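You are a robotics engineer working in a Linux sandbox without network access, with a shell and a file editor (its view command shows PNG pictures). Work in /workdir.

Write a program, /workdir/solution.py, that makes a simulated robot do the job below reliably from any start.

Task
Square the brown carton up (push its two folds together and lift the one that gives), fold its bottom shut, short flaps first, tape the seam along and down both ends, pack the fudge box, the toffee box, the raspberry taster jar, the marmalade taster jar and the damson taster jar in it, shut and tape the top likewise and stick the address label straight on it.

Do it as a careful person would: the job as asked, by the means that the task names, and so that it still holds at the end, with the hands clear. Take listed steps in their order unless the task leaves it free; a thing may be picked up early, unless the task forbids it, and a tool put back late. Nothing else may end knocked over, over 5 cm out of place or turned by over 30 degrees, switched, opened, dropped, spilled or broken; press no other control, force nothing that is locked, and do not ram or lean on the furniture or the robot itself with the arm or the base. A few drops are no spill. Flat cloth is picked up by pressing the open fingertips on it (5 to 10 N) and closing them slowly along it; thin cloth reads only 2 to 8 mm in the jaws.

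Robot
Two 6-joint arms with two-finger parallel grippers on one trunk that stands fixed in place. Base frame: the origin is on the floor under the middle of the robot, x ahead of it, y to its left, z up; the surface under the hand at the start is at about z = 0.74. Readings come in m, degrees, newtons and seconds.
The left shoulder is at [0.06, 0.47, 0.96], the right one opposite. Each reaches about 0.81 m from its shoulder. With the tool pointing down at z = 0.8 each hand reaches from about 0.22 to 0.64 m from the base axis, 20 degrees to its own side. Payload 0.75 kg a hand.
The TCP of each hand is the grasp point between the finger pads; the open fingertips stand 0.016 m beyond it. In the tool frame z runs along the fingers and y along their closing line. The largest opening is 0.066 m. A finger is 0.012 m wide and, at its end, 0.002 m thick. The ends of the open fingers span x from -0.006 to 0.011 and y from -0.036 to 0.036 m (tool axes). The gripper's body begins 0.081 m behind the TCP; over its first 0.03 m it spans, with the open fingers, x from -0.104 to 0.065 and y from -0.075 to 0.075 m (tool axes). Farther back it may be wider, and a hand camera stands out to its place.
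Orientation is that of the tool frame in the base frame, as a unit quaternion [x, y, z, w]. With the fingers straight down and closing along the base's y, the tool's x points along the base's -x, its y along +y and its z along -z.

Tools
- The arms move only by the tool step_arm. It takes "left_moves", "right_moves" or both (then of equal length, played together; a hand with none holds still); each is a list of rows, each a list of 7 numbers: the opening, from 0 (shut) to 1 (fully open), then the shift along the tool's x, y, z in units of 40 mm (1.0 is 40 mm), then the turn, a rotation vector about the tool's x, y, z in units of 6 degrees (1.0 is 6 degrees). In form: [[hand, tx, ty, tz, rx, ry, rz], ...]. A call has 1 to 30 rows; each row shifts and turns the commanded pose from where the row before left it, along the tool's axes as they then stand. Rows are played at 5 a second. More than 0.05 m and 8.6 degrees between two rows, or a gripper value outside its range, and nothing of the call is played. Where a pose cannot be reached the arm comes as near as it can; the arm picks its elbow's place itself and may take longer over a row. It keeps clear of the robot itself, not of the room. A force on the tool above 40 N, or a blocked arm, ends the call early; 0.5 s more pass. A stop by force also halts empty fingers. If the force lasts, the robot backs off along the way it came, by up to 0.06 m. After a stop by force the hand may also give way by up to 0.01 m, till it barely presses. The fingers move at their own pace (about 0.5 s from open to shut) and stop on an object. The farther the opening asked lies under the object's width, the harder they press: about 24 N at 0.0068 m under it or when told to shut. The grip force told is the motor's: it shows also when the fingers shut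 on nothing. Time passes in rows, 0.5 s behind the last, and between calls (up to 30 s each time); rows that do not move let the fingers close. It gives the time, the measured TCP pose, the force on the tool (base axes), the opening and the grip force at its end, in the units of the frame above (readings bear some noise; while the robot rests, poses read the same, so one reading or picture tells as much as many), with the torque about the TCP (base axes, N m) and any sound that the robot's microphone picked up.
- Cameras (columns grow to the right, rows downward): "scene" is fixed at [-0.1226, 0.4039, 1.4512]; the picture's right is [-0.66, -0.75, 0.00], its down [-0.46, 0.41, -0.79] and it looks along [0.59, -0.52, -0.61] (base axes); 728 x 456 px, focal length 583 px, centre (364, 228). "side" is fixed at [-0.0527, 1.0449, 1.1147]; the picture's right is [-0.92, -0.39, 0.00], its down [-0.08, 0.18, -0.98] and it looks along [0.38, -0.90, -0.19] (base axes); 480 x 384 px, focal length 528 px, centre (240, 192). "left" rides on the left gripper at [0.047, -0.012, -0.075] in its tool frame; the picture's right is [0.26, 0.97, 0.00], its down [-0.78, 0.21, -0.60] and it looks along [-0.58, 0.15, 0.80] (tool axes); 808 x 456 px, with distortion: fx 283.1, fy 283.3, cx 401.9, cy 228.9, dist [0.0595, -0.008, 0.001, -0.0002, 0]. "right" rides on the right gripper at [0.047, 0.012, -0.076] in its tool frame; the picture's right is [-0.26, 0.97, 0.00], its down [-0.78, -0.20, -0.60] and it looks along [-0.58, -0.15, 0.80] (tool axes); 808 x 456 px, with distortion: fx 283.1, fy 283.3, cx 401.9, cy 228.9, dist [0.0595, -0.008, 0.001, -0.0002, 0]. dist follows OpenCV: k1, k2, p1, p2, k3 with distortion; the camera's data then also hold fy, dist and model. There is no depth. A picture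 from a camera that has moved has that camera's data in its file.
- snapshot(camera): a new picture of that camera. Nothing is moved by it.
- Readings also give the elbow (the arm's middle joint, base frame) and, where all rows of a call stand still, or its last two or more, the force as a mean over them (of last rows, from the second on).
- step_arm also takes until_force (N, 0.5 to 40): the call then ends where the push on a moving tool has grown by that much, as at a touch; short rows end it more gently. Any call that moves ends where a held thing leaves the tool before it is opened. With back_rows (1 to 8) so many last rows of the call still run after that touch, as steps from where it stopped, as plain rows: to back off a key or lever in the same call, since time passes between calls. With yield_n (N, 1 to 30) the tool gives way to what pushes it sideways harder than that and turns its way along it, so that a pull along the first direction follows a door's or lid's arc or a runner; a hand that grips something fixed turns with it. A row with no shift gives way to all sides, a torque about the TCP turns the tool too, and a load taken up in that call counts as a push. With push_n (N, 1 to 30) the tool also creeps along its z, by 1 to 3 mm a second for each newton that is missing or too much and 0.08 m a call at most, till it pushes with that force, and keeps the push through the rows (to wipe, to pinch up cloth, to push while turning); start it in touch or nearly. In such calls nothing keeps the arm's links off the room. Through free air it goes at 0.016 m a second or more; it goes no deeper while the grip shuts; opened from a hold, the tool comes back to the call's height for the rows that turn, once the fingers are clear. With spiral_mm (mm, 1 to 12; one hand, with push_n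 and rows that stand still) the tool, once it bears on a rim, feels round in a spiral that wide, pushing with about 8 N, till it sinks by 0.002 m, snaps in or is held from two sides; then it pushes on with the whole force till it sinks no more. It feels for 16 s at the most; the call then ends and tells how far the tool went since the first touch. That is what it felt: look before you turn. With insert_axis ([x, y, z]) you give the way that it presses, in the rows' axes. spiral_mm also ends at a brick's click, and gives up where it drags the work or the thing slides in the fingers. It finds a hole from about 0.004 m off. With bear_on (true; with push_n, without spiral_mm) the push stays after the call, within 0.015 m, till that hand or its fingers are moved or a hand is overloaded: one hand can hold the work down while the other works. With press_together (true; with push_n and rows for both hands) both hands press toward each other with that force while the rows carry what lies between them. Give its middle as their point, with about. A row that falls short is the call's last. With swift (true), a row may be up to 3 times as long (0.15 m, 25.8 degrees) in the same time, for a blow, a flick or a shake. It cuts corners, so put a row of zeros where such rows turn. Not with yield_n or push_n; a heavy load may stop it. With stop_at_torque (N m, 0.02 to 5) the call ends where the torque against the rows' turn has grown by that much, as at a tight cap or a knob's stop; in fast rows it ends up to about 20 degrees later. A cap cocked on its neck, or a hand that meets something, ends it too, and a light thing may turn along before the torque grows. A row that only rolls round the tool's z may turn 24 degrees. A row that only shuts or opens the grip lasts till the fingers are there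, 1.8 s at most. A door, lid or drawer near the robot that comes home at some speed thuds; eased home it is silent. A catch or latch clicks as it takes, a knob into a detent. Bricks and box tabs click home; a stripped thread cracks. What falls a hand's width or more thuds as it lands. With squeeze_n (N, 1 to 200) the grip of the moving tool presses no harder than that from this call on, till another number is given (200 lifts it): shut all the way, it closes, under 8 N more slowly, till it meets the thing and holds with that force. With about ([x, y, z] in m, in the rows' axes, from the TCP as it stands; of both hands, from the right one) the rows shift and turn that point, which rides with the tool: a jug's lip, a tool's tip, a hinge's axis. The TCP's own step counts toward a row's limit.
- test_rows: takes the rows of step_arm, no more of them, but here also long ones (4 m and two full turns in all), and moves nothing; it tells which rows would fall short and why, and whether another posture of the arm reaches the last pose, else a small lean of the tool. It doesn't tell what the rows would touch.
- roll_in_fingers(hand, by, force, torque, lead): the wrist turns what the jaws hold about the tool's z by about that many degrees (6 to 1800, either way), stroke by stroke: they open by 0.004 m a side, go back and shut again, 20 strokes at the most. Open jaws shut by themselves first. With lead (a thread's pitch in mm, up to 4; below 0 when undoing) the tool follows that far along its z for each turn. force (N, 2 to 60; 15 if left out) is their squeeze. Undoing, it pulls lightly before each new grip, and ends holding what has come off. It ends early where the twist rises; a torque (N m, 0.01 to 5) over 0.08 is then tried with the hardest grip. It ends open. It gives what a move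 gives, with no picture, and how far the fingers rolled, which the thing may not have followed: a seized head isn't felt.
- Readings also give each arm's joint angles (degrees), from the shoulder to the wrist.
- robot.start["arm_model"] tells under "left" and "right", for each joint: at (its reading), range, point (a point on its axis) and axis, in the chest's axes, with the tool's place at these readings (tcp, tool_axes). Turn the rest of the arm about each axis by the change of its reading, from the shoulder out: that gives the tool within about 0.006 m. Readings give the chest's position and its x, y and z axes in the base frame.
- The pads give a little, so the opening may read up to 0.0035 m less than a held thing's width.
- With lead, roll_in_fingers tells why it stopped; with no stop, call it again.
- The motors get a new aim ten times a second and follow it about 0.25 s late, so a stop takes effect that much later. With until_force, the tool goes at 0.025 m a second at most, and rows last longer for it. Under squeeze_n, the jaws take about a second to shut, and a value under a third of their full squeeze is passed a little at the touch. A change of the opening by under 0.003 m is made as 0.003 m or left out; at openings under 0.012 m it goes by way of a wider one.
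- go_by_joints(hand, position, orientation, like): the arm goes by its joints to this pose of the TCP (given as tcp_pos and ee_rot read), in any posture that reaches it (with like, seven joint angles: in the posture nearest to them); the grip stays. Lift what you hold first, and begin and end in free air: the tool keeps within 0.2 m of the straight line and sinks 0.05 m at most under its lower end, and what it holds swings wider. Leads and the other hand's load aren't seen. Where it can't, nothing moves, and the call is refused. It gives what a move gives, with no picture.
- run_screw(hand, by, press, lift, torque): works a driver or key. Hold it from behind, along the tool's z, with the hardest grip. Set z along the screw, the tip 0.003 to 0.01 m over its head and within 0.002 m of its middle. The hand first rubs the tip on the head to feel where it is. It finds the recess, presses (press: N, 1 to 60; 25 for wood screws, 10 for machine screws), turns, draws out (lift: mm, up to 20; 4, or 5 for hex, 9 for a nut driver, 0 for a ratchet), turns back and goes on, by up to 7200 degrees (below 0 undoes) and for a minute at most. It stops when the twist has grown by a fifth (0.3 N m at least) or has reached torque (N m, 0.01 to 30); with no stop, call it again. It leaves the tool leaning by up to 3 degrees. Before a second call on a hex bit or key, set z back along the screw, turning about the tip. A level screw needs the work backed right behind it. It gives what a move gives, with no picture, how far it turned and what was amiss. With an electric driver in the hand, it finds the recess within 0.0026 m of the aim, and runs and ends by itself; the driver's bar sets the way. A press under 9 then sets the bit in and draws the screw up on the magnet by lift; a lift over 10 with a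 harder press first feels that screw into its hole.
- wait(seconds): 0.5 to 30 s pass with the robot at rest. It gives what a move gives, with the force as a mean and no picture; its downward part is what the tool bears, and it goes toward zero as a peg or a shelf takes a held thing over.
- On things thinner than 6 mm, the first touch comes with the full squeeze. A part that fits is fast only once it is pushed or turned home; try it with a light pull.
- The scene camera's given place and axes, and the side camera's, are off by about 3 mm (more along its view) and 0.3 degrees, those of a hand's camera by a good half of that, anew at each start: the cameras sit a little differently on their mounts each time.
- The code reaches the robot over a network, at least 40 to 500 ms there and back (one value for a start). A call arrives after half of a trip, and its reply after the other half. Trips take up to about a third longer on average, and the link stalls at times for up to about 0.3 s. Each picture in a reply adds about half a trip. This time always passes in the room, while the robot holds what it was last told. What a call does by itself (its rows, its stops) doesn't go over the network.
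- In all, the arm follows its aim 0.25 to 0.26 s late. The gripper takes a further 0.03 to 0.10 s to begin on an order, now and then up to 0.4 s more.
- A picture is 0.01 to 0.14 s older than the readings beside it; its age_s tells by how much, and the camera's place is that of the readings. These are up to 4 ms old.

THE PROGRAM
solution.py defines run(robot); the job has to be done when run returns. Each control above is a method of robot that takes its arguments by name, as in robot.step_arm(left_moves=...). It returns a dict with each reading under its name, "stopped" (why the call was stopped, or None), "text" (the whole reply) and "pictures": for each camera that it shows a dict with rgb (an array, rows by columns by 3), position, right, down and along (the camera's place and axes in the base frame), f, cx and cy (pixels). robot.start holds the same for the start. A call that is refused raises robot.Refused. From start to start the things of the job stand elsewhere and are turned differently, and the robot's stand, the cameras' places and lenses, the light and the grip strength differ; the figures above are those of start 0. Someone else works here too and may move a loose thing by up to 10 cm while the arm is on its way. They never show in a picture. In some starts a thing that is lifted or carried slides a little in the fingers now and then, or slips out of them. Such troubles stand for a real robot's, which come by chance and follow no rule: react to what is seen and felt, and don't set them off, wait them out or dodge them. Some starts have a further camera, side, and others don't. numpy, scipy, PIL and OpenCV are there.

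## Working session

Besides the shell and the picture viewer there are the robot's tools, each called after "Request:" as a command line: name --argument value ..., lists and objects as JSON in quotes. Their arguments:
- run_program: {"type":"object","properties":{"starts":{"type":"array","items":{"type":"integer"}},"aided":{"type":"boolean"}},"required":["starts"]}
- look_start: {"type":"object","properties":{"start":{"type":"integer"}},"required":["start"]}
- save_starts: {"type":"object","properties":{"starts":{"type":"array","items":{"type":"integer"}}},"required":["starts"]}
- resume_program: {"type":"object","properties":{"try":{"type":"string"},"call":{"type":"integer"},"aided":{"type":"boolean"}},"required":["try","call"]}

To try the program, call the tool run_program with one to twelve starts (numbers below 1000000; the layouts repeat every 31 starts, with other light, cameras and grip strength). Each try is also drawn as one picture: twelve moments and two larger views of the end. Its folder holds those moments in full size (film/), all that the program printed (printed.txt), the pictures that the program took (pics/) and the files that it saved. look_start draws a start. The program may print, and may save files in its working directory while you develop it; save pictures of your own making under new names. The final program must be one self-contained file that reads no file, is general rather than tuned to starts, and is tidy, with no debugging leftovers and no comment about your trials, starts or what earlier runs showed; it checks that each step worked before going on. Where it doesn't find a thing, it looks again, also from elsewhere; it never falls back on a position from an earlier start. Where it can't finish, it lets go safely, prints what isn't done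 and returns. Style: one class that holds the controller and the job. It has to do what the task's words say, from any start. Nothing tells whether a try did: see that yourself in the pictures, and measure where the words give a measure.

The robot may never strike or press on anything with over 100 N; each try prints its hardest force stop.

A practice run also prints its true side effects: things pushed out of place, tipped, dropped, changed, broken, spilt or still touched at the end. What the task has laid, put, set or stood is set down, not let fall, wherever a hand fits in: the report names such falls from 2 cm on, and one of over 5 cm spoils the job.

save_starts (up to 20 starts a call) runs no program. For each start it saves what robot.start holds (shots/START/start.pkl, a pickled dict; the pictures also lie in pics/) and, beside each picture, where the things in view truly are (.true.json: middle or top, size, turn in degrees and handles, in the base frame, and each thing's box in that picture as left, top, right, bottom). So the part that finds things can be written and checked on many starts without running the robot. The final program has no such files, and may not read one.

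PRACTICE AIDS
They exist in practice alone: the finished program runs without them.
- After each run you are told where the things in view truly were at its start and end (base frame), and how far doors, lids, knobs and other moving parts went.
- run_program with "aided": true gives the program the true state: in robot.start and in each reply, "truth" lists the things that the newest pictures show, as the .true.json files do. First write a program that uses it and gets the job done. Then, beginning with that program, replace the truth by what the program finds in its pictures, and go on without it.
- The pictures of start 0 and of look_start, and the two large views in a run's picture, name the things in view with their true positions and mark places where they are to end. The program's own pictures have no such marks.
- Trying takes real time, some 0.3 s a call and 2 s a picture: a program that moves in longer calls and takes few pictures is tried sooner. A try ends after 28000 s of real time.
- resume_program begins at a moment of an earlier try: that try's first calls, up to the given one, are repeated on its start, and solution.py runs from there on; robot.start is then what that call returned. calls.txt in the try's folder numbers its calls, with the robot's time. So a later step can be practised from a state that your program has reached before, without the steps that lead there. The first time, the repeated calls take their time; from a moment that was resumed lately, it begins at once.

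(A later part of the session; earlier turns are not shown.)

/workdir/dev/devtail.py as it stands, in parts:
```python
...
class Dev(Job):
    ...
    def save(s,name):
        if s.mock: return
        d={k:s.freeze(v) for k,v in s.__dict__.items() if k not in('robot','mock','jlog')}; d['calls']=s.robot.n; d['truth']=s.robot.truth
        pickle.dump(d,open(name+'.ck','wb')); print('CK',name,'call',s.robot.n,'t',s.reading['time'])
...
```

```bash
cd /workdir; cat src/e_carton.py src/f_shut.py
```

```text
    # ---------------------------------------------------------------- the carton

    def edge_aim(self, hand, y, z, push=(0, 0, 0)):
        """Shut fingers leaning so that one edge of their tips leads toward the carton, that edge at y, z."""
        if hand == 'left':
            R, edge = frame([0, -sin(45), -cos(45)], x=-X), np.array([0.003, -0.002, TIP])
        else:
            R, edge = frame([0, sin(38), -cos(38)], x=-Y), np.array([-0.004, 0, TIP])
        return Aim(np.array([self.work[0], y, z]) - R @ edge, R, 0.0, push)

    def fold_aims(self, hinge, opened, force):
        """Both hands on the folds of the carton, opened by so many degrees; `hinge` is the edge it stands on."""
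        right, left = min(opened, 84), max(0, opened - 84)
        near = np.array([0, hinge + LENGTH * cos(left), TABLE + BOARD + LENGTH * sin(left)])
        far = np.array([0, hinge - WIDTH * cos(right), TABLE + BOARD + WIDTH * sin(right)])
        push = unit(near - far) * force
        return self.edge_aim('left', *near[1:], -push), self.edge_aim('right', *far[1:], push)

    def bend(self, hinge, first, last, force):
        aims = [self.fold_aims(hinge, a, force(a)) for a in np.linspace(first, last, 2 + int(abs(last - first) / 5))]
        return self.move(0.07, left=[a for a, _ in aims], right=[b for _, b in aims])

    def clamp_aims(self, centre, yaw, pitch, lean=0, apart=0.0, force=0.0):
        """Open fingertips on both short walls; at pitch 0 the line through the tips is level."""
        aims, along = {}, turn(Z, yaw) @ Y
        for h in HANDS:
            s = SIDE[h]
            R = turn(Z, yaw) @ turn(Y, pitch) @ turn(X, s * lean) @ frame(-s * Y, x=-Z)
            edge = np.array([np.interp(lean, [-3, 3], [0.010, -0.004]), 0, TIP])
            aims[h] = Aim(centre + s * along * (LENGTH / 2 + BOARD + apart) - R @ edge, R, 1.0, -s * along * force)
        return aims

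    def poke_aims(self, centre, yaw, apart=0.0, force=0.0):
        """Shut fingertips on the middle of both short walls."""
        aims, along = {}, turn(Z, yaw) @ Y
        for h in HANDS:
            s = SIDE[h]
            R = turn(Z, yaw * 0.4) @ frame([0, -s * sin(45), -cos(45)], x=s * Y)
            tip = centre + s * along * (LENGTH / 2 + BOARD + apart)
            aims[h] = Aim(tip - R @ [-0.004, 0, TIP], R, 0.0, -s * along * force)
        return aims

    def on_carton(self, along, across, up):
        """A point given from the middle of the carton's rim: along the seam, across it and up."""
        return self.rim + turn(Z, self.yaw) @ [across, along, up]

    def tool(self, tilt_across, tilt_along, heading):
        """Tool axes in the carton's frame: pointing down, turned by the heading, then leant toward +x and +y."""
        lean = np.radians([-tilt_along, tilt_across, 0])
        return turn(Z, self.yaw) @ exp(lean) @ turn(Z, heading) @ frame(-Z, x=-X)

    def on_flap(self, flap, angle, radius, aside=0.0):
        """A point on the outer face of a flap that is folded in by the angle, and the face's normal."""
        out, half, sunk = FLAPS[flap]
        along, normal = Z * cos(angle) - out * sin(angle), out * cos(angle) + Z * sin(angle)
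        point = out * half - Z * sunk + along * radius + normal * BOARD + np.abs(np.cross(Z, out)) * aside
        return self.rim + turn(Z, self.yaw) @ point, turn(Z, self.yaw) @ normal

    def push_aim(self, flap, angle, radius, aside, R, grip, force=0.0):
        """The foremost corner of the fingertips on a flap, with their middle at that radius."""
        point, normal = self.on_flap(flap, angle, radius, aside)
        corners = np.array([[x, y * (grip * SPAN / 2 + 0.002), 0] for x in (-0.007, 0.007) for y in (-1, 1)]) @ R.T
        return Aim(point - R @ [0.003, 0, TIP] - normal * (corners @ normal).min(), R, grip, -force * normal)

    def pull_aim(self, flap, angle, radius, aside, R, force=0.0):
        """Open fingers astride a flap, the tip of the outer one on it."""
        point, normal = self.on_flap(flap, angle, radius, aside)
        outer = np.sign(R[:, 1] @ turn(Z, self.yaw) @ FLAPS[flap][0])
        return Aim(point - R @ [0.003, outer * SPAN / 2, TIP], R, 1.0, -force * normal)

    def pinch_aim(self, flap, angle, radius, aside, R, grip, push=(0, 0, 0)):
        """Fingers on both faces of a flap and turned with it; R is for the upright flap."""
        point, normal = self.on_flap(flap, angle, radius, aside)
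        R = turn(np.cross(turn(Z, self.yaw) @ FLAPS[flap][0], Z), angle) @ R
        return Aim(point - normal * BOARD / 2 - R @ [0.003, 0, TIP], R, grip, push)

    def sweep(self, speed, poses, **more):
        """Both hands through a list of aims for the two."""
        return self.move(speed, **{h: [pose[h] for pose in poses] for h in HANDS}, **more)

    def finger_aim(self, hand, point, push=(0, 0, 0), grip=0.0):
        """Fingertips at a point, the tool leaning toward its shoulder no more than the reach needs."""
        out = unit((point - shoulder(hand)) * [1, 1, 0])
        frames = [frame(out * sin(tilt) - Z * cos(tilt), x=-out - Z) for tilt in range(0, 55, 3)]
        aims = [Aim(point - R @ [0.003, 0, TIP], R, grip, push) for R in frames]
        return max(aims, key=lambda a: min(leeway(inverse(hand, a.p, a.R)), 12) - a.R[2, 2])

    def slide_flat(self, centre, yaw, goal):
        """Draws the flat carton to the goal, square to the robot, under a fingertip of each hand."""
        def spots(t, height, force):
            middle, along = centre + (goal - centre) * t, turn(Z, yaw * (1 - t)) @ Y
            return {h: self.finger_aim(h, middle + along * SIDE[h] * 0.13 + Z * height, -Z * force) for h in HANDS}
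        self.travel(**spots(0, 0.05, 0))
        self.move(0.08, **spots(0, 0.008, 0))
        self.move(hold=1, **spots(0, 0.008, 7))
        self.move(0.08, hold=1, **spots(1, 0.008, 7))
        self.move(**spots(1, 0.008, 0))
        self.move(**spots(1, 0.06, 0))


    def shut_short_flaps(self):
        """Both are bent well past level; then the right hand's open fingers hold the two down."""
        def both(angle, force=0.0):
            lean = np.interp(angle, [0, 90, 135], [35, 32, 19])
            return {h: self.push_aim(h, angle, 0.046, 0, self.tool(-5, SIDE[h] * lean, 0), 0.0, force) for h in HANDS}
        self.travel(**both(-25))
        self.move(0.08, **both(-12))
        self.settle(*HANDS)
        self.mark('at short flaps')
        self.sweep(0.05, [both(0), *[both(angle, 5) for angle in range(15, 91, 15)]])
        self.mark('short')
        self.sweep(0.05, [both(angle, 5) for angle in range(105, 136, 15)], hold=2)
        self.mark('short2')
        self.sweep(0.08, [both(110, 2), both(85), both(60)])
        self.mark('short3')
        R = self.tool(10, -10, 0)
        hold = Aim(self.on_carton(0.007, 0.01, -0.018) - R @ [0.003, 0, TIP], R, 1.0)
        self.move(left=shifted(self.aim['left'], self.way(0.07, 0, 0.03)), right=shifted(hold, Z * 0.05))
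        self.settle('right')
        self.move(0.05, right=[hold._replace(push=-Z * 2), hold._replace(push=-Z * 6)])
        self.mark('handed over')

    def shut_near_flap(self, flared):
        """The left hand breaks the crease with a pinch; the right one takes over and presses the flap down."""
        aside = self.way(0.06, 0, 0.015)

        def pinch(angle, grip, force=0):
            return self.pinch_aim('near', angle, 0.054, 0.07, self.tool(*self.P2), grip, -Z * force)

        def push(angle, force=0):
            return self.push_aim('near', angle, 0.06, -0.012, self.tool(-22, -32, -42), 0.0, force)
        self.travel(left=shifted(pinch(-flared, 0.8), aside))
        self.move(0.08, left=pinch(-flared, 0.8))
        self.settle('left')
        self.grip('left', 0)
        self.mark('pinched')
        self.move(0.05, left=[pinch(a, 0, 4) for a in np.linspace(-flared, 48, 8)[1:]])
        self.mark('creased')
        right = self.aim['right']._replace(push=(0, 0, 0))
        self.move(0.1, right=[shifted(right, Z * 0.02), shifted(right, Z * 0.1), shifted(push(42), Z * 0.06), push(36)])
        self.move(0.05, right=push(48, 5), left=pinch(48, 0))
        self.mark('taken over')
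        self.grip('left', 0.2)
        self.move(0.1, left=shifted(pinch(48, 0.2), aside))
        self.move(0.05, right=[push(75, 7), push(90, 16)])
        self.mark('near shut')

    def shut_far_flap(self, flared):
        """The left hand draws the last flap in and ends astride the seam."""
        def pull(angle, radius, force=0, down=0):
            aim = self.pull_aim('far', angle, radius, 0.06, self.tool(max(0, -angle) * 0.4, self.P3, -90), force)
            return aim._replace(push=aim.push - Z * down)
        self.travel(left=shifted(pull(-flared - 18, 0.056), Z * 0.05))
        self.move(0.08, left=pull(-flared - 15, 0.056))
        self.mark('at far')
        self.move(0.05, left=[pull(-flared, 0.056), *[pull(a, 0.054, 6, 4) for a in np.linspace(15 - flared, 15, 3)],
                              pull(45, 0.05, 7, 3), pull(70, 0.047, 8), pull(90, 0.042, 12)])
        self.move(0.08, left=self.aim['left']._replace(push=-Z * 16),
                  right=shifted(self.aim['right'], self.way(-0.04, -0.04, 0.07), push=(0, 0, 0)))
        self.mark('shut')

    P1, P2, P3 = (0, 50, -90), (0, 70, 90), 25

    def way(self, along, across, up):
        return turn(Z, self.yaw) @ [across, along, up]

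    def mark(self, tag):
        pass

    def shift_carton(self, goal, yaw):
        """Takes the carton by the top of its near flap and draws it to the goal."""
        start, first = self.rim, self.yaw

        def pinch(t, grip):
            self.rim, self.yaw = start + np.r_[goal - start[:2], 0] * t, first + (yaw - first) * t
            return self.pinch_aim('near', 0, 0.052, 0, self.tool(0, -25, 90), grip)
        self.travel(right=shifted(pinch(0, 0.6), Z * 0.05))
        self.move(0.08, right=pinch(0, 0.6))
        self.settle('right')
        self.grip('right', 0)
        self.move(0.08, right=[shifted(pinch(t, 0), Z * 0.003) for t in np.linspace(0, 1, 5)])
        self.move(right=pinch(1, 0))
        self.settle('right')
        self.grip('right', 0.6)
        self.move(right=shifted(pinch(1, 0.6), Z * 0.05))
        self.mark('shifted')
```

```bash
cd /workdir; cat src/g_tape.py; cat dev/tape.py; cat /tmp/x.py; cat dev/b.sh
```

```text
    # ---------------------------------------------------------------- taping

    def hold_gun(self, twist=0.0):
        """Notes how the gun lies in the right hand; it twists about the edge of the fingertips."""
        seat = frame([sin(GUN_TILT + 4), 0, -cos(GUN_TILT + 4)], x=X).T
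        points = (np.vstack([ROLLER, GUN]) - HANDLE) @ seat.T
        points = (points - Z * TIP / 2) @ turn(X, twist).T + Z * TIP / 2
        self.gun_axes, self.contact['right'], self.load['right'] = turn(X, twist) @ seat, points[0], points[1:]

    def take_gun(self, centre, yaw):
        axes = turn(Z, yaw)
        self.gun_home = grasp = Aim(centre + axes @ HANDLE, axes @ frame([sin(GUN_TILT), 0, -cos(GUN_TILT)], x=X), 0.8)
        self.travel(right=shifted(grasp, Z * 0.07))
        self.move(0.08, right=grasp)
        self.settle('right')
        self.grip('right', 0)
        self.blocks.pop('gun', None)
        self.hold_gun()
        self.gun_width = self.width('right')
        self.move(0.08, right=shifted(self.aim['right'], Z * 0.1))
        self.mark('gun taken')

    def gun_aim(self, along, up, lean):
        """The roller's middle over the seam; a positive lean points the nose along it."""
        R = turn(Z, self.yaw) @ turn(X, lean) @ np.column_stack([-Z, -Y, -X]) @ self.gun_axes.T
        return Aim(self.on_carton(along, 0, up) - R @ self.contact['right'], R, 0.0)

    def heard(self):
        return self.reading['text'].partition('heard:')[2].partition('\n')[0]

    def dab(self, places, normal, force, sense):
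        """Presses the roller on place after place (along, up, lean); rolled under load, the gun would slip.

        It still twists a little, the way that `sense` tells, and prises the jaws apart by as much."""
        press, sunk = force * (normal - Z * 0.3 * (1 + normal[2])), 0.0
        for place in places:
            for _ in range(3):
                aim = shifted(self.gun_aim(*place), normal * sunk, push=press / 12)
                self.move(0.05, hold=2, right=[aim, aim, aim._replace(push=press)])
                self.note(place)
                meant = aim.p + aim.R @ self.contact['right']
                self.hold_gun(sense * 6.5 * max(0.0, (self.width('right') - self.gun_width) * 1000 - 0.1) ** 0.72)
                astray = self.point('right', self.contact['right']) - meant
                sunk = np.clip(sunk + astray @ normal, -0.015, 0.01)
                self.move(right=aim)
                if abs(astray @ normal) < 0.004 and abs(astray[2]) < 0.009:
                    break
        self.move(0.05, right=shifted(self.aim['right'], -normal * 0.006, push=(0, 0, 0)))

    def note(self, *a):
        pass

    def tape_seam(self):
        end, along = LENGTH / 2 + 0.014, self.way(1, 0, 0)
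        self.travel(right=self.gun_aim(-end - 0.04, -0.045, 56))
        self.move(0.05, right=self.gun_aim(-end - 0.01, -0.05, 56))
        self.settle('right')
        self.dab([(-end, up, 57) for up in np.linspace(-0.05, -0.006, 5)], along, 6, 1)
        self.mark('first end')
        self.move(0.05, right=[self.gun_aim(*place) for place in (
            (-end - 0.004, 0.018, 40), (-0.1, 0.022, 15), (-0.099, 0.02, -10))])
        self.settle('right')
        self.dab([(a, 0.011, -10) for a in np.linspace(-0.099, -0.055, 5)], -Z, 9, 1)
        self.mark('begun')
        left, beside = self.aim['left']._replace(push=(0, 0, 0)), self.push_aim('far', 90, 0.02, 0.03, self.tool(32, 10, 0), 0.0)
        self.move(left=[left, shifted(left, self.way(0.03, 0, 0.04)), shifted(left, self.way(0.03, 0.08, 0.04)),
                        shifted(beside, Z * 0.04), beside, beside._replace(push=-Z * 10)])
        self.dab([(a, 0.011, -10) for a in np.linspace(-0.043, 0.097, 13)], -Z, 9, 1)
        self.mark('top')
        self.move(0.05, right=[self.gun_aim(*place) for place in (
            (0.11, 0.02, -25), (end + 0.01, 0.014, -48), (end + 0.008, -0.004, -68))])
        self.settle('right')
        self.dab([(end, up, -69 - up * 150) for up in np.linspace(-0.004, -0.048, 5)], -along, 6, -1)
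        self.mark('last end')
        self.move(0.08, right=[self.gun_aim(*place) for place in ((end + 0.02, -0.02, -50), (end + 0.035, 0.04, -15), (0.1, 0.08, 0))])
        self.hold_gun()
        left = self.aim['left']._replace(push=(0, 0, 0))
        self.move(left=[left, shifted(left, self.way(0, 0.02, 0.06))])

    def return_gun(self):
        """Lays the gun down where it was; its nose touches first, and it turns level in the fingers."""
        home = self.gun_home._replace(grip=0.0)
        self.travel(right=shifted(home, Z * 0.08))
        self.move(0.08, right=shifted(home, Z * 0.035))
        self.settle('right')
        self.move(0.03, right=home, hold=2)
        self.mark('gun down')
        self.grip('right', 0.8)
        self.contact['right'], self.load['right'] = Z * TIP, np.empty((0, 3))
        self.move(0.08, right=shifted(self.aim['right'], Z * 0.08))
ROLLER=np.array([0.141,-0.051,0.0])
GUNPTS=np.vstack([shell((-0.153,-0.03),(-0.03,-0.004),(-0.02,0.02),0.02),shell((0.06,0.153),(-0.063,-0.02),(-0.029,0.029),0.02),[[0.032+0.055*cos(a),0.0075+0.055*sin(a),z] for a in range(0,360,20) for z in (-0.029,0.029)]])
def gun_hold(j,tilt,at):
    Rg=frame([sin(tilt),0,-cos(tilt)],x=X); j.gunR=Rg.T; j.contact['right']=Rg.T@(ROLLER-at); j.load['right']=(GUNPTS-at)@Rg
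def take_gun(j,tilt=37,at=(-0.050,-0.0165,-0.008)):
    t=j.robot.truth.setdefault('red tape gun',dict(centre=[0.429,-0.451,0.769],yaw=10)); c=np.array(t['centre']); G=turn(Z,t['yaw']); j.gun_home=(c,G)
    Rg=frame([sin(tilt),0,-cos(tilt)],x=X); at=np.array(at); a=Aim(c+G@at,G@Rg,0.8); j.at=at
    j.blocks['gun']=Block(c,G,np.array([0.153,0.063,0.029]))
    j.travel(right=shifted(a,Z*0.07)); j.move(0.08,right=a); j.settle('right'); j.show('at gun','right',hands=['right']); j.grip('right',0); j.gun_grip=a._replace(grip=0)
    del j.blocks['gun']
    gun_hold(j,tilt,at)
    j.move(0.08,right=shifted(j.aim['right'],Z*0.1))
def gun_aim(j,along,up,lean,push=(0,0),across=0.0):
    Q=turn(Z,j.yaw); R=Q@turn(X,lean)@np.column_stack([-Z,-Y,-X])@j.gunR.T
    return Aim(j.rim+Q@[across,along,up]-R@j.contact['right'],R,0.0,Q@[0,push[0],push[1]])
def gun_truth(j,tag=''):
    t=j.robot.truth['red tape gun']; p,R=j.pose('right'); print('   gun',tag,{k:v for k,v in t.items() if k not in('name','box','size')},'exp',mm(j.point('right',j.contact['right']-j.gunR@ROLLER)))
def compliance(j,h):
    p,R,pts,ax=linkage(h,j.solve(h,j.aim[h])); Jv=np.cross(ax,p+R@j.contact[h]-pts); return Jv.T@(Jv/STIFFNESS[:,None])
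def roll(j,steps,log=True,speed=0.06):
    """steps: along, up, lean, direction of the press (deg, 0 = +along, -90 = down), force"""
    Q=turn(Z,j.yaw)
    for along,up,lean,d,f in steps:
        n=Q@[0,cos(d),sin(d)]; j.drag=j.drag-n*(n@j.drag) if f else j.drag
        a=gun_aim(j,along,up,lean); j.move(speed,right=a._replace(push=n*f+j.drag)); j.heard=j.reading['text'].partition('heard:')[2].split('\n')[0].strip().upper()
        e=j.behind('right'); 
        if not j.mock: j.drag=j.drag+0.7*np.linalg.solve(compliance(j,'right')+np.eye(3)*0.0005,e-n*(n@e)*(f>0))
        if log: print(f'{along*1000:.0f},{up*1000:.0f} e{mm(Q.T@e)} d{mm(Q.T@j.drag/1000)} {j.heard}',end='; ')
    print()
def view_aim(j,h,target,dist,way):
    best=None
    for a in range(0,360,15):
      for dx in (-0.3,0,0.3):
        for dy in (-0.3,0,0.3):
          d=unit(unit(way)+[dx,dy,0]); R=frame(d,x=[cos(a),sin(a),0.01])@turn(Y,17); p=target-d*dist-R@[0.047,0,-0.075]; q=inverse(h,p,R)
          if leeway(q)<5 or q[4]<0.4: continue
          s=min(leeway(q),20)-30*np.hypot(dx,dy)-abs(q[5])*3
          if best is None or s>best[0]:
            if j.clearance(h,q)>0.02: best=(s,Aim(p,R,1.0))
    return best[1]
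def photos(j):
    Q=turn(Z,j.yaw)
    j.move(left=[shifted(j.aim['left'],0,push=(0,0,0)),shifted(j.aim['left'],Z*0.06,push=(0,0,0))])
    j.travel(left=view_aim(j,'left',j.rim,0.22,-Z)); j.show('photo','left','scene',hands=[])
def run(robot):
    j=Dev(robot,ck='041_start0/gun_taken'); j.keep=('top','gun back'); j.hold_gun(); j.gun_width=0.0218; j.look={t:() for t in ('first end','begun','top','last end','gun down')}; j.tape_seam(); j.return_gun()
    j.travel(left=Aim(np.array([0.4,0.3,1.0]),frame(-Z,x=-X),1.0)); j.mark('gun back')
    j.travel(right=view_aim(j,'right',j.on_carton(-0.108,0,-0.03),0.2,j.way(1,0,-1.3))); j.snap('right')
#!/bin/sh
# dev build: src + harness + stdin, then a dry run
cd /workdir; cat src/*.py dev/devtail.py > solution.py; cat >> solution.py; python3 dev/mock2.py $1 2>&1 | tail -16
```

```bash
cd /workdir; cat dev/devtail.py; cat dev/mock2.py; cat dev/plan.py; tail -8 solution.py
```

```text
# ------------------------------------------------------------------ dev harness
import pickle, os, sys
sys.path.insert(0,'/workdir/dev')
np.set_printoptions(suppress=True,precision=4,linewidth=200)
class Count:
    def __init__(s,robot): s.r=robot; s.n=0; s.start=robot.start; s.Refused=robot.Refused; s.truth={t['name']:t for t in robot.start.get('truth',[])}
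    def __getattr__(s,name):
        f=getattr(s.r,name)
        def g(**kw):
            s.n+=1; r=f(**kw)
            if name=='snapshot': s.truth.update({t['name']:t for t in r.get('truth',[])}); s.fresh={t['name']:t for t in r.get('truth',[])}
            elif name=='step_arm':
                ex=[l for l in r['text'].split('\n') if l and not l.startswith(('time','left_','right_','chest','left joints','right joints','heard: rip','heard: snap'))]
                ex=[l for l in ex if not l.startswith('stops so far')]
                if ex: print('   !',s.n,r['time'],' '.join(ex)[:200])
                if r['stopped'] and not getattr(s,'lenient',0): raise SystemExit('stopped')
            return r
        return g
def mm(v): return str(np.round(np.asarray(v)*1000).astype(int).tolist()).replace(' ','')
class Dev(Job):
    def __init__(s,robot,start=None,ck=None):
        super().__init__(Count(robot)); s.mock=type(robot).__name__=='Mock'; s.jlog=[]
        if start is not None:
            from cal0 import CAL
            for h in HANDS: s.offset[h]=np.radians(CAL[start][h][0]); s.aim[h]=Aim(*s.pose(h),1.0)
        if ck:
            d=pickle.load(open(f'/workdir/runs/{ck}.ck','rb')); s.robot.n=d.pop('calls'); s.robot.truth=d.pop('truth')
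            for k,v in d.items(): setattr(s,k,s.thaw(v))
            if s.mock: robot.set(s.command,s.aim); s.reading=robot.read()
    def freeze(s,v):
        if isinstance(v,tuple) and hasattr(v,'_fields'): return ('@',type(v).__name__,[s.freeze(x) for x in v])
        if isinstance(v,dict): return {k:s.freeze(x) for k,x in v.items()}
        if isinstance(v,list): return [s.freeze(x) for x in v]
        return v
    def thaw(s,v):
        if isinstance(v,tuple) and len(v)==3 and isinstance(v[0],str) and v[0]=='@': return globals()[v[1]](*[s.thaw(x) for x in v[2]])
        if isinstance(v,dict): return {k:s.thaw(x) for k,x in v.items()}
        if isinstance(v,list): return [s.thaw(x) for x in v]
        return v
    def save(s,name):
        if s.mock: return
        d={k:s.freeze(v) for k,v in s.__dict__.items() if k not in('robot','mock','jlog')}; d['calls']=s.robot.n; d['truth']=s.robot.truth
        pickle.dump(d,open(name+'.ck','wb')); print('CK',name,'call',s.robot.n,'t',s.reading['time'])
    def snap(s,*cams):
        for c in cams: s.robot.snapshot(camera=c)
    def show(s,tag,*cams,hands=HANDS):
        o=str(tag)
        for h in hands: o+=f" {h[0]}{mm(s.point(h,s.contact[h]))} b{mm(s.behind(h))} F{mm(np.array(s.reading[h+'_wrist_force'])/1000)}"+(f" w{s.width(h)*1000:.1f}" if 0.002<s.width(h)<0.064 else '')
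        T={}
        for c in cams: s.snap(c); T.update(s.robot.fresh)
        if T:
            o+=' |'
            for n,t in sorted(T.items()):
                if 'now' in t and 'carton' in n and abs(t['now'])>0.25 and 'back wall' not in n: o+=f" {'w' if 'wall' in n else ''.join(w[0] for w in n.split()[2:4])}={t['now']:.{int(abs(t['now'])<10 or 'wall' in n)}f}"
            for n in ('brown carton','red tape gun')[:1+getattr(s,'showgun',0)]:
                c=T.get(n)
                if c: o+=f" {n.split()[-1][0]}{mm(c['centre'])} y{c['yaw']:.0f} t{c['tilt']}"
        print(o); s.jlog.append({h:(s.command[h],s.joints(h),s.offset[h],s.lag[h],s.aim[h].push,s.reading[h+'_wrist_force']) for h in HANDS})
        if not s.mock: pickle.dump(s.jlog,open('jlog.pkl','wb'))
        return s.robot.truth
    def true_carton(s,look=True):
        if look and not s.mock: s.snap('scene')
        t=s.robot.truth['brown carton inside']; yaw=(t['yaw']+90+90)%180-90
        s.rim=np.array([t['top'][0],t['top'][1],t['top'][2]+0.006]); s.yaw=yaw
        s.blocks['carton']=Block(s.rim-Z*DEPTH/2,turn(Z,yaw),np.array([0.08,0.11,0.127])); print('carton',mm(s.rim),yaw)

    look={}
    def mark(s,tag):
        s.show(tag,*s.look.get(tag,('scene',)))
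        if tag in s.keep: s.save(tag.replace(' ','_'))
    keep=()
    def note(s,place):
        if place[1]<0: s.gun_report(f'{place[0]*1000:.0f},{place[1]*1000:.0f}')
        else: print(f'{place[0]*1000:.0f} e{mm(turn(Z,s.yaw).T@s.behind("right"))} w{s.width("right")*1000:.1f}{s.heard().upper()}',end='; ')
    def gun_state(s,tag='',look='right'):
        if s.mock: return
        if look: s.snap(look)
        t=s.robot.fresh.get('red tape gun')
        if not t: return print(tag,'gun not seen')
        p,R=s.pose('right'); G=R@s.gun_axes; c=np.array(t['centre']); v=G.T@(np.array(t['handles'][0])-c)
        print(f"{tag} GUN pivot {math.degrees(math.atan2(v[2],-v[0])):.0f} twist {math.degrees(math.atan2(-v[1],-v[0]))-10:.0f} centre {mm(G.T@(c-p)+HANDLE)} w{s.width('right')*1000:.1f} t{s.reading['time']}")
    def gun_true(s,cam='scene'):
        from scipy.optimize import least_squares
        s.snap(cam); t=s.robot.fresh.get('red tape gun'); p,R=s.pose('right'); G0=R@s.gun_axes
        if s.mock or not t: return s.point('right',s.contact['right']),G0
        c=np.array(t['centre']); hv=np.array(t['handles'][0])-c
        def res(w):
            G=G0@exp(w); return np.r_[(G@[-0.0937,-0.0165,0]-hv)/0.0005,((math.degrees(math.atan2(G[1,0],G[0,0]))-t['yaw']+180)%360-180)/0.4*math.hypot(G[0,0],G[1,0]),(math.degrees(math.acos(G[2,2]))-t['tilt'])/0.4,w*3]
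        G=G0@exp(least_squares(res,np.zeros(3)).x); return c+G@ROLLER,G
    def force(s,h,at):
        q=s.joints(h); _,_,pts,ax=linkage(h,q+s.offset[h]); Jv=np.cross(ax,at-pts); tau=(s.command[h]-q-s.trim[h])*STIFFNESS; w=1/(PLAY*STIFFNESS+0.03)
        return np.linalg.lstsq(Jv*w[:,None],tau*w,rcond=None)[0]
    def gun_report(s,tag,cam='scene'):
        snd=s.heard().upper(); r,G=s.gun_true(cam); Q=turn(Z,s.yaw); A=Q.T@G
        print(f"{tag} roller{mm(Q.T@(r-s.rim))} lean {math.degrees(math.atan2(A[1,0],-A[2,0])):.0f} axis{np.round(np.degrees(A[1:,2])).astype(int)} F{np.round(Q.T@s.force('right',r),1)} e{mm(Q.T@s.behind('right'))} w{s.width('right')*1000:.1f}{snd}")
        return r,G
    def seat(s,r):
        p,R=s.pose('right'); s.contact['right']=R.T@(r-p)
"""kinematic dry run of solution.py"""
import sys,os,pickle,runpy,glob,json,io,contextlib; sys.path.insert(0,'/workdir/dev')
import numpy as np
G=runpy.run_path('/workdir/solution.py'); fw,inv,exp,HANDS=G['forward'],G['inverse'],G['exp'],G['HANDS']
class Mock:
    mock=True
    class Refused(Exception): pass
    def __init__(s,i):
        s.start=pickle.load(open(f'/workdir/shots/{i}/start.pkl','rb')); s.t=0; s.n=0
        s.T=[t for f in glob.glob(f'/workdir/shots/{i}/pics/*.true.json') for t in json.load(open(f))['things']]; s.start['truth']=s.T
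        s.q={h:np.radians(np.delete(s.start[h+'_joint angles'],2)) for h in HANDS}; s.w={h:0.0659 for h in HANDS}
    def set(s,q,aim): s.q=dict(q); s.T=[]
    def read(s):
        r={'stopped':None,'text':'','time':round(s.t,1),'truth':s.T,'pictures':{}}
        for h in HANDS: r.update({h+'_wrist_force':[0,0,0],h+'_moment':[0,0,0],h+'_width':s.w[h],h+'_gripper_force':0,h+'_joint angles':list(np.insert(np.degrees(s.q[h]),2,0))})
        return r
    def step_arm(s,**kw):
        s.n+=1
        for h in HANDS:
            rows=kw.get(h+'_moves') or []; assert len(rows)<=30
            for row in rows:
                p,R=fw(h,s.q[h]); t=np.array(row[1:4])*0.04; w=np.radians(row[4:7])*6
                assert np.linalg.norm(t)<=0.05 and np.degrees(np.linalg.norm(w))<=8.6 and 0<=row[0]<=1,('row too long',row)
                q=inv(h,p+R@t,R@exp(w))
                if G['leeway'](q)<-2: print('MOCK: limit',h,'call',s.n,None if q is None else np.degrees(q).round())
                elif np.abs(q-s.q[h]).max()>0.5: print('MOCK: jump',h,'call',s.n,np.degrees(q).round())
                if q is not None: s.q[h]=q
                s.w[h]=row[0]*0.0659
        s.t+=0.7+0.2*max(len(kw.get(h+'_moves') or []) for h in HANDS); return s.read()
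    def wait(s,seconds): return s.read()
    def snapshot(s,camera): return {'pictures':{camera:s.start['pictures'].get(camera)},'truth':s.T,'text':'','stopped':None}
buf=io.StringIO(); os.chdir('/tmp'); m=Mock(int(sys.argv[1]) if len(sys.argv)>1 else 0)
try:
    with contextlib.redirect_stdout(buf): G['run'](m)
    print('mock ok',round(m.t),'s')
finally:
    print('\n'.join([l for l in buf.getvalue().split('\n') if l.startswith(('WARN','MOCK','DBG'))][:14]))
"""dry planner: records aims, gives leeway / clearances per mark"""
exec(open('/workdir/dev/geo.py').read())
class Dry(Job):
    def __init__(s,rim,yaw):
        s.rim=np.array(rim,float); s.yaw=yaw; s.contact={h:Z*TIP for h in HANDS}; s.load={h:np.empty((0,3)) for h in HANDS}; s.blocks={}
        s.aim={h:Aim(np.array([0.3,0.35*SIDE[h],1.02]),frame(-Z,x=-X),1.0) for h in HANDS}; s.rec=[]; s.marks=[]
    def pose(s,h): return s.aim[h][:2]
    def width(s,h): return 0.02
    def follow(s,paths,**o):
        n=max(map(len,paths.values()))
        for k in range(n):
            for h,p in paths.items(): a=p[min(k,len(p)-1)]; s.aim[h]=a._replace(grip=s.aim[h].grip if a.grip is None else a.grip)
            s.rec.append(dict(s.aim))
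    def travel(s,**aims): s.follow({h:[a] for h,a in aims.items()})
    def settle(s,*h,**k): pass
    def mark(s,tag): s.marks.append((tag,s.rec)); s.rec=[]
    def lee(s): return {t:[round(min(leeway(inverse(h,*a[h][:2])) for a in r[::2]+r[-1:])) for h in HANDS] for t,r in s.marks if r}
    def full(s,blocks={},step=3):
        for t,r in s.marks:
            if not r: continue
            M=[margins(a,blocks,loads={h:l for h,l in s.load.items() if len(l)}) for a in r[::step]+r[-1:]]
            print(f'{t:12}',' '.join(f"{h[0]}: lee {min(m[0][h][0] for m in M):.0f} clr %.0f %s"%min(m[0][h][1:] for m in M) for h in HANDS),'hh %.0f'%min(m[1] for m in M))
Dry.behind=lambda s,h: np.zeros(3)
Dry.solve=lambda s,h,a: (lambda q: np.zeros(6)+0.5 if q is None else q)(inverse(h,a.p,a.R))
def photos(j):
    Q=turn(Z,j.yaw)
    j.move(left=[shifted(j.aim['left'],0,push=(0,0,0)),shifted(j.aim['left'],Z*0.06,push=(0,0,0))])
    j.travel(left=view_aim(j,'left',j.rim,0.22,-Z)); j.show('photo','left','scene',hands=[])
def run(robot):
    j=Dev(robot,ck='041_start0/gun_taken'); j.keep=('top','gun back'); j.hold_gun(); j.gun_width=0.0218; j.look={t:() for t in ('first end','begun','top','last end','gun down')}; j.tape_seam(); j.return_gun()
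    j.travel(left=Aim(np.array([0.4,0.3,1.0]),frame(-Z,x=-X),1.0)); j.mark('gun back')
    j.travel(right=view_aim(j,'right',j.on_carton(-0.108,0,-0.03),0.2,j.way(1,0,-1.3))); j.snap('right')
```

Request:
resume_program --try "041_start0" --call 134 --aided true

```text
start 0: the program ran to its end; ended at 419 s after 99 calls; force stops 0; side effects: none; picture: runs/047_start0/film.png
truly, at the start (base frame, m): brown carton middle [0.42, -0.065, 0.742], turned -90.0 degrees; fudge box middle [0.609, -0.219, 0.754], turned -16.0 degrees; brown carton inside top [0.375, -0.065, 0.818], turned -90.0 degrees; toffee box middle [0.613, -0.3, 0.757], turned 19.0 degrees; raspberry taster jar middle [0.332, 0.106, 0.761], turned 81.0 degrees; marmalade taster jar middle [0.483, 0.091, 0.761], turned -70.0 degrees; damson taster jar middle [0.345, 0.172, 0.761], turned -23.0 degrees; address label middle [0.63, 0.07, 0.815], turned -90.0 degrees; brown carton back bottom flap middle [0.331, -0.215, 0.751], turned to 0.0 degrees (shut 90.0, open 0.0); brown carton back wall middle [0.42, -0.215, 0.751], turned to 178.0 degrees (shut 90.0, open 0.0); brown carton left bottom flap middle [0.335, -0.035, 0.748], turned to 0.0 degrees (shut 90.0, open 0.0); brown carton back top flap middle [0.509, -0.215, 0.751], turned to 0.0 degrees (shut 90.0, open 0.0); brown carton front bottom flap middle [0.331, -0.065, 0.742], turned to 0.0 degrees (shut 90.0, open 0.0); brown carton left wall middle [0.42, -0.035, 0.748], turned to 2.0 degrees (shut 90.0, open 0.0); brown carton front top flap middle [0.509, -0.065, 0.742], turned to 0.0 degrees (shut 90.0, open 0.0); brown carton left top flap middle [0.505, -0.035, 0.748], turned to 0.0 degrees (shut 90.0,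 open 0.0)
truly, at the end (base frame, m): brown carton middle [0.312, -0.15, 0.866], turned -40.0 degrees; fudge box middle [0.609, -0.219, 0.754], turned -16.0 degrees; brown carton inside top [0.361, -0.091, 0.911], turned -40.0 degrees; toffee box middle [0.613, -0.3, 0.757], turned 19.0 degrees; raspberry taster jar middle [0.366, 0.44, 0.761], turned 137.0 degrees; marmalade taster jar middle [0.438, 0.443, 0.761], turned -34.0 degrees; damson taster jar middle [0.298, 0.44, 0.761], turned 16.0 degrees; address label middle [0.63, 0.07, 0.815], turned -90.0 degrees; brown carton right wall middle [0.445, -0.161, 0.866], turned to 87.8 degrees (shut 90.0, open 0.0); brown carton right bottom flap middle [0.417, -0.136, 0.913], turned to 90.0 degrees (shut 90.0, open 0.0); brown carton right top flap middle [0.445, -0.161, 0.782], turned to 0.0 degrees (shut 90.0, open 0.0); brown carton front bottom flap middle [0.336, -0.121, 0.917], turned to 90.2 degrees (shut 90.0, open 0.0); brown carton back bottom flap middle [0.39, -0.065, 0.917], turned to 90.3 degrees (shut 90.0, open 0.0); brown carton back wall middle [0.414, -0.036, 0.866], turned to 92.2 degrees (shut 90.0, open 0.0); brown carton left bottom flap middle [0.309, -0.05, 0.913], turned to 90.0 degrees (shut 90.0, open 0.0); brown carton front top flap middle [0.312, -0.15, 0.778], turned to 1.1 degrees (shut 90.0, open 0.0)
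truly, parts that move: brown carton back bottom flap turns from 90 (shut) to 0 (open) degrees: 0 at the start, 0 to 90.3 on the way, 90.3 at the end; brown carton back wall turns from 90 (shut) to 0 (open) degrees: 178 at the start, 92.2 to 178 on the way, 92.2 at the end; brown carton left bottom flap turns from 90 (shut) to 0 (open) degrees: 0 at the start, 0 to 90 on the way, 90 at the end; brown carton back top flap turns from 90 (shut) to 0 (open) degrees: 0 at the start, 0 to 4 on the way, 4 at the end; brown carton front bottom flap turns from 90 (shut) to 0 (open) degrees: 0 at the start, 0 to 90.3 on the way, 90.2 at the end; brown carton left wall turns from 90 (shut) to 0 (open) degrees: 2 at the start, 2 to 87.8 on the way, 87.8 at the end; brown carton front top flap turns from 90 (shut) to 0 (open) degrees: 0 at the start, 0 to 1.1 on the way, 1.1 at the end; brown carton left top flap turns from 90 (shut) to 0 (open) degrees: 0 at the start, 0 to 0 on the way, 0 at the end
-119,-50 roller[-7,-125,-59] lean 55 axis[-1  0] F[ 1.5  7.3 -2.4] e[6,2,6] w21.8
-119,-39 roller[-9,-124,-45] lean 56 axis[-2  0] F[ 1.1  6.5 -2. ] e[8,0,4] w21.8 RIP
-119,-28 roller[-9,-124,-34] lean 56 axis[-2  0] F[ 1.   6.6 -1.9] e[7,1,4] w21.8 RIP
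-119,-17 roller[-10,-125,-26] lean 55 axis[-2  0] F[ 1.4  6.2 -2. ] e[9,0,4] w21.8
-119,-6 roller[-7,-125,-12] lean 55 axis[-2  0] F[ 1.3  6.  -2.1] e[7,0,2] w21.8 RIP
first end l[316,-60,923] b[1,-2,-2] F[1,1,25] r[456,-181,915] b[0,3,-4] F[-17,1,-4] w21.8
-99 e[2,1,0] w21.8 RIP; -88 e[6,0,-1] w21.8; -77 e[8,-1,1] w21.8 RIP; -66 e[6,-1,0] w21.8 RIP; -55 e[9,0,0] w21.8; begun l[316,-60,923] b[1,-2,-2] F[0,0,25] r[399,-134,937] b[1,1,-3] F[-1,-2,-10] w21.8
-43 e[7,-1,0] w21.8 RIP; -31 e[9,-1,0] w21.8 RIP; -20 e[8,-1,0] w21.8; -8 e[8,-2,0] w21.8; 4 e[4,-1,0] w21.8 RIP; 15 e[3,-1,1] w21.8; 27 e[4,-2,0] w21.8 RIP; 39 e[3,1,-3] w21.8 RIP; 50 e[4,-1,0] w21.8; 62 e[4,-2,0] w21.8 RIP; 74 e[4,-3,0] w21.8 RIP; 85 e[3,-1,0] w21.8; 97 e[3,-3,-1] w21.8 RIP; top l[377,-29,920] b[-5,-4,3] F[-1,-2,17] r[281,-36,935] b[3,1,1] F[-3,-6,-8] w21.8
CK top call 198 t 355.4
119,-4 roller[-8,120,-14] lean -66 axis[ 2 -1] F[ 1.1 -6.  -2.1] e[4,3,4] w22.2 RIP
119,-15 roller[-6,119,-19] lean -65 axis[ 3 -4] F[ 1.1 -6.6 -2.4] e[6,3,-1] w22.9
119,-26 roller[-7,121,-34] lean -63 axis[ 4 -6] F[ 1.2 -6.6 -2.2] e[7,2,2] w23.3 RIP
119,-37 roller[-7,122,-43] lean -62 axis[ 7 -8] F[ 0.7 -6.5 -2.2] e[4,3,0] w23.7 RIP
119,-48 roller[-8,121,-54] lean -60 axis[ 10 -10] F[ 0.7 -6.6 -2.2] e[5,3,0] w24.1
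last end l[378,-29,920] b[-6,-5,3] F[-1,-1,18] r[263,-15,870] b[-3,-1,-3] F[4,-15,-2] w24.1
gun down l[387,-17,983] b[-2,-1,0] F[4,-4,-2] r[580,-478,759] b[-3,1,-3] F[-6,-1,12] w21.8
gun back l[401,303,983] b[-1,-3,1] F[10,-4,0] r[394,-476,831] b[-2,1,-3] F[2,-4,-3] w52.9 | fb=90 ft=1.1 rb=90 w=87.8 c[312,-150,866] y-40 t90 g[438,-447,769] y10 t0
CK gun_back call 231 t 413.6
```

```bash
cd /workdir; cat dev/crop.py dev/mont.py; ls runs/047_start0/pics | tail -5; python3 - <<'E'
from PIL import Image
import glob
f=sorted(glob.glob('/workdir/runs/047_start0/pics/*scene.png'))[-1]; g=sorted(glob.glob('/workdir/runs/047_start0/pics/*right.png'))[-1]
a=Image.open(f).crop((300,110,520,350)).resize((440,480),Image.LANCZOS); b=Image.open(g).crop((200,0,650,456))
m=Image.new('RGB',(900,480)); m.paste(a,(0,0)); m.paste(b,(445,0)); m.save('/workdir/pics/a.png')
E
```

```text
import sys,glob,os
from PIL import Image, ImageDraw
# crop.py cam x0 y0 x1 y1 cols width [first last]: crops of the newest run's pictures of one camera
r=sorted(glob.glob('/workdir/runs/*/'))[-1] if 'RUN' not in os.environ else '/workdir/runs/'+os.environ['RUN']+'/'
cam=sys.argv[1]; box=tuple(map(int,sys.argv[2:6])); cols,w=int(sys.argv[6]),int(sys.argv[7])
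fs=[f for f in sorted(glob.glob(r+f'pics/*_{cam}.png')) if '000_' not in f.split('/')[-1][:4]]
if len(sys.argv)>8: fs=fs[int(sys.argv[8]):int(sys.argv[9]) or None]
h=round(w*(box[3]-box[1])/(box[2]-box[0])); W=Image.new('RGB',(cols*w,h*-(-len(fs)//cols)))
for j,f in enumerate(fs):
    a=Image.open(f).convert('RGB'); a=a.rotate(180) if cam in('left','right') else a
    a=a.crop(box).resize((w,h),Image.BICUBIC).point(lambda v:255*(v/255)**0.8); ImageDraw.Draw(a).text((3,3),f.split('/')[-1],fill='yellow'); W.paste(a,(j%cols*w,j//cols*h))
W.save('/workdir/pics/a.png'); print(r,len(fs),open(r+'calls.txt').read().split('\n')[-2])
import sys,glob
from PIL import Image, ImageDraw
# usage: mont.py out cols width files...   (hand pictures are turned upright)
out,cols,w=sys.argv[1],int(sys.argv[2]),int(sys.argv[3]); fs=sys.argv[4:]
ims=[]
for f in fs:
    a=Image.open(f).convert('RGB')
    if f.endswith('_left.png') or f.endswith('_right.png'): a=a.rotate(180)
    a=a.resize((w,round(a.height*w/a.width)),Image.LANCZOS)
    ImageDraw.Draw(a).text((4,4),'/'.join(f.split('/')[-3:]),fill='yellow'); ims.append(a)
h=max(a.height for a in ims); rows=-(-len(ims)//cols)
W=Image.new('RGB',(cols*w,rows*h))
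for j,a in enumerate(ims): W.paste(a,((j%cols)*w,(j//cols)*h))
W.save(out)
258_scene.png
274_scene.json
274_scene.png
276_right.json
276_right.png
```

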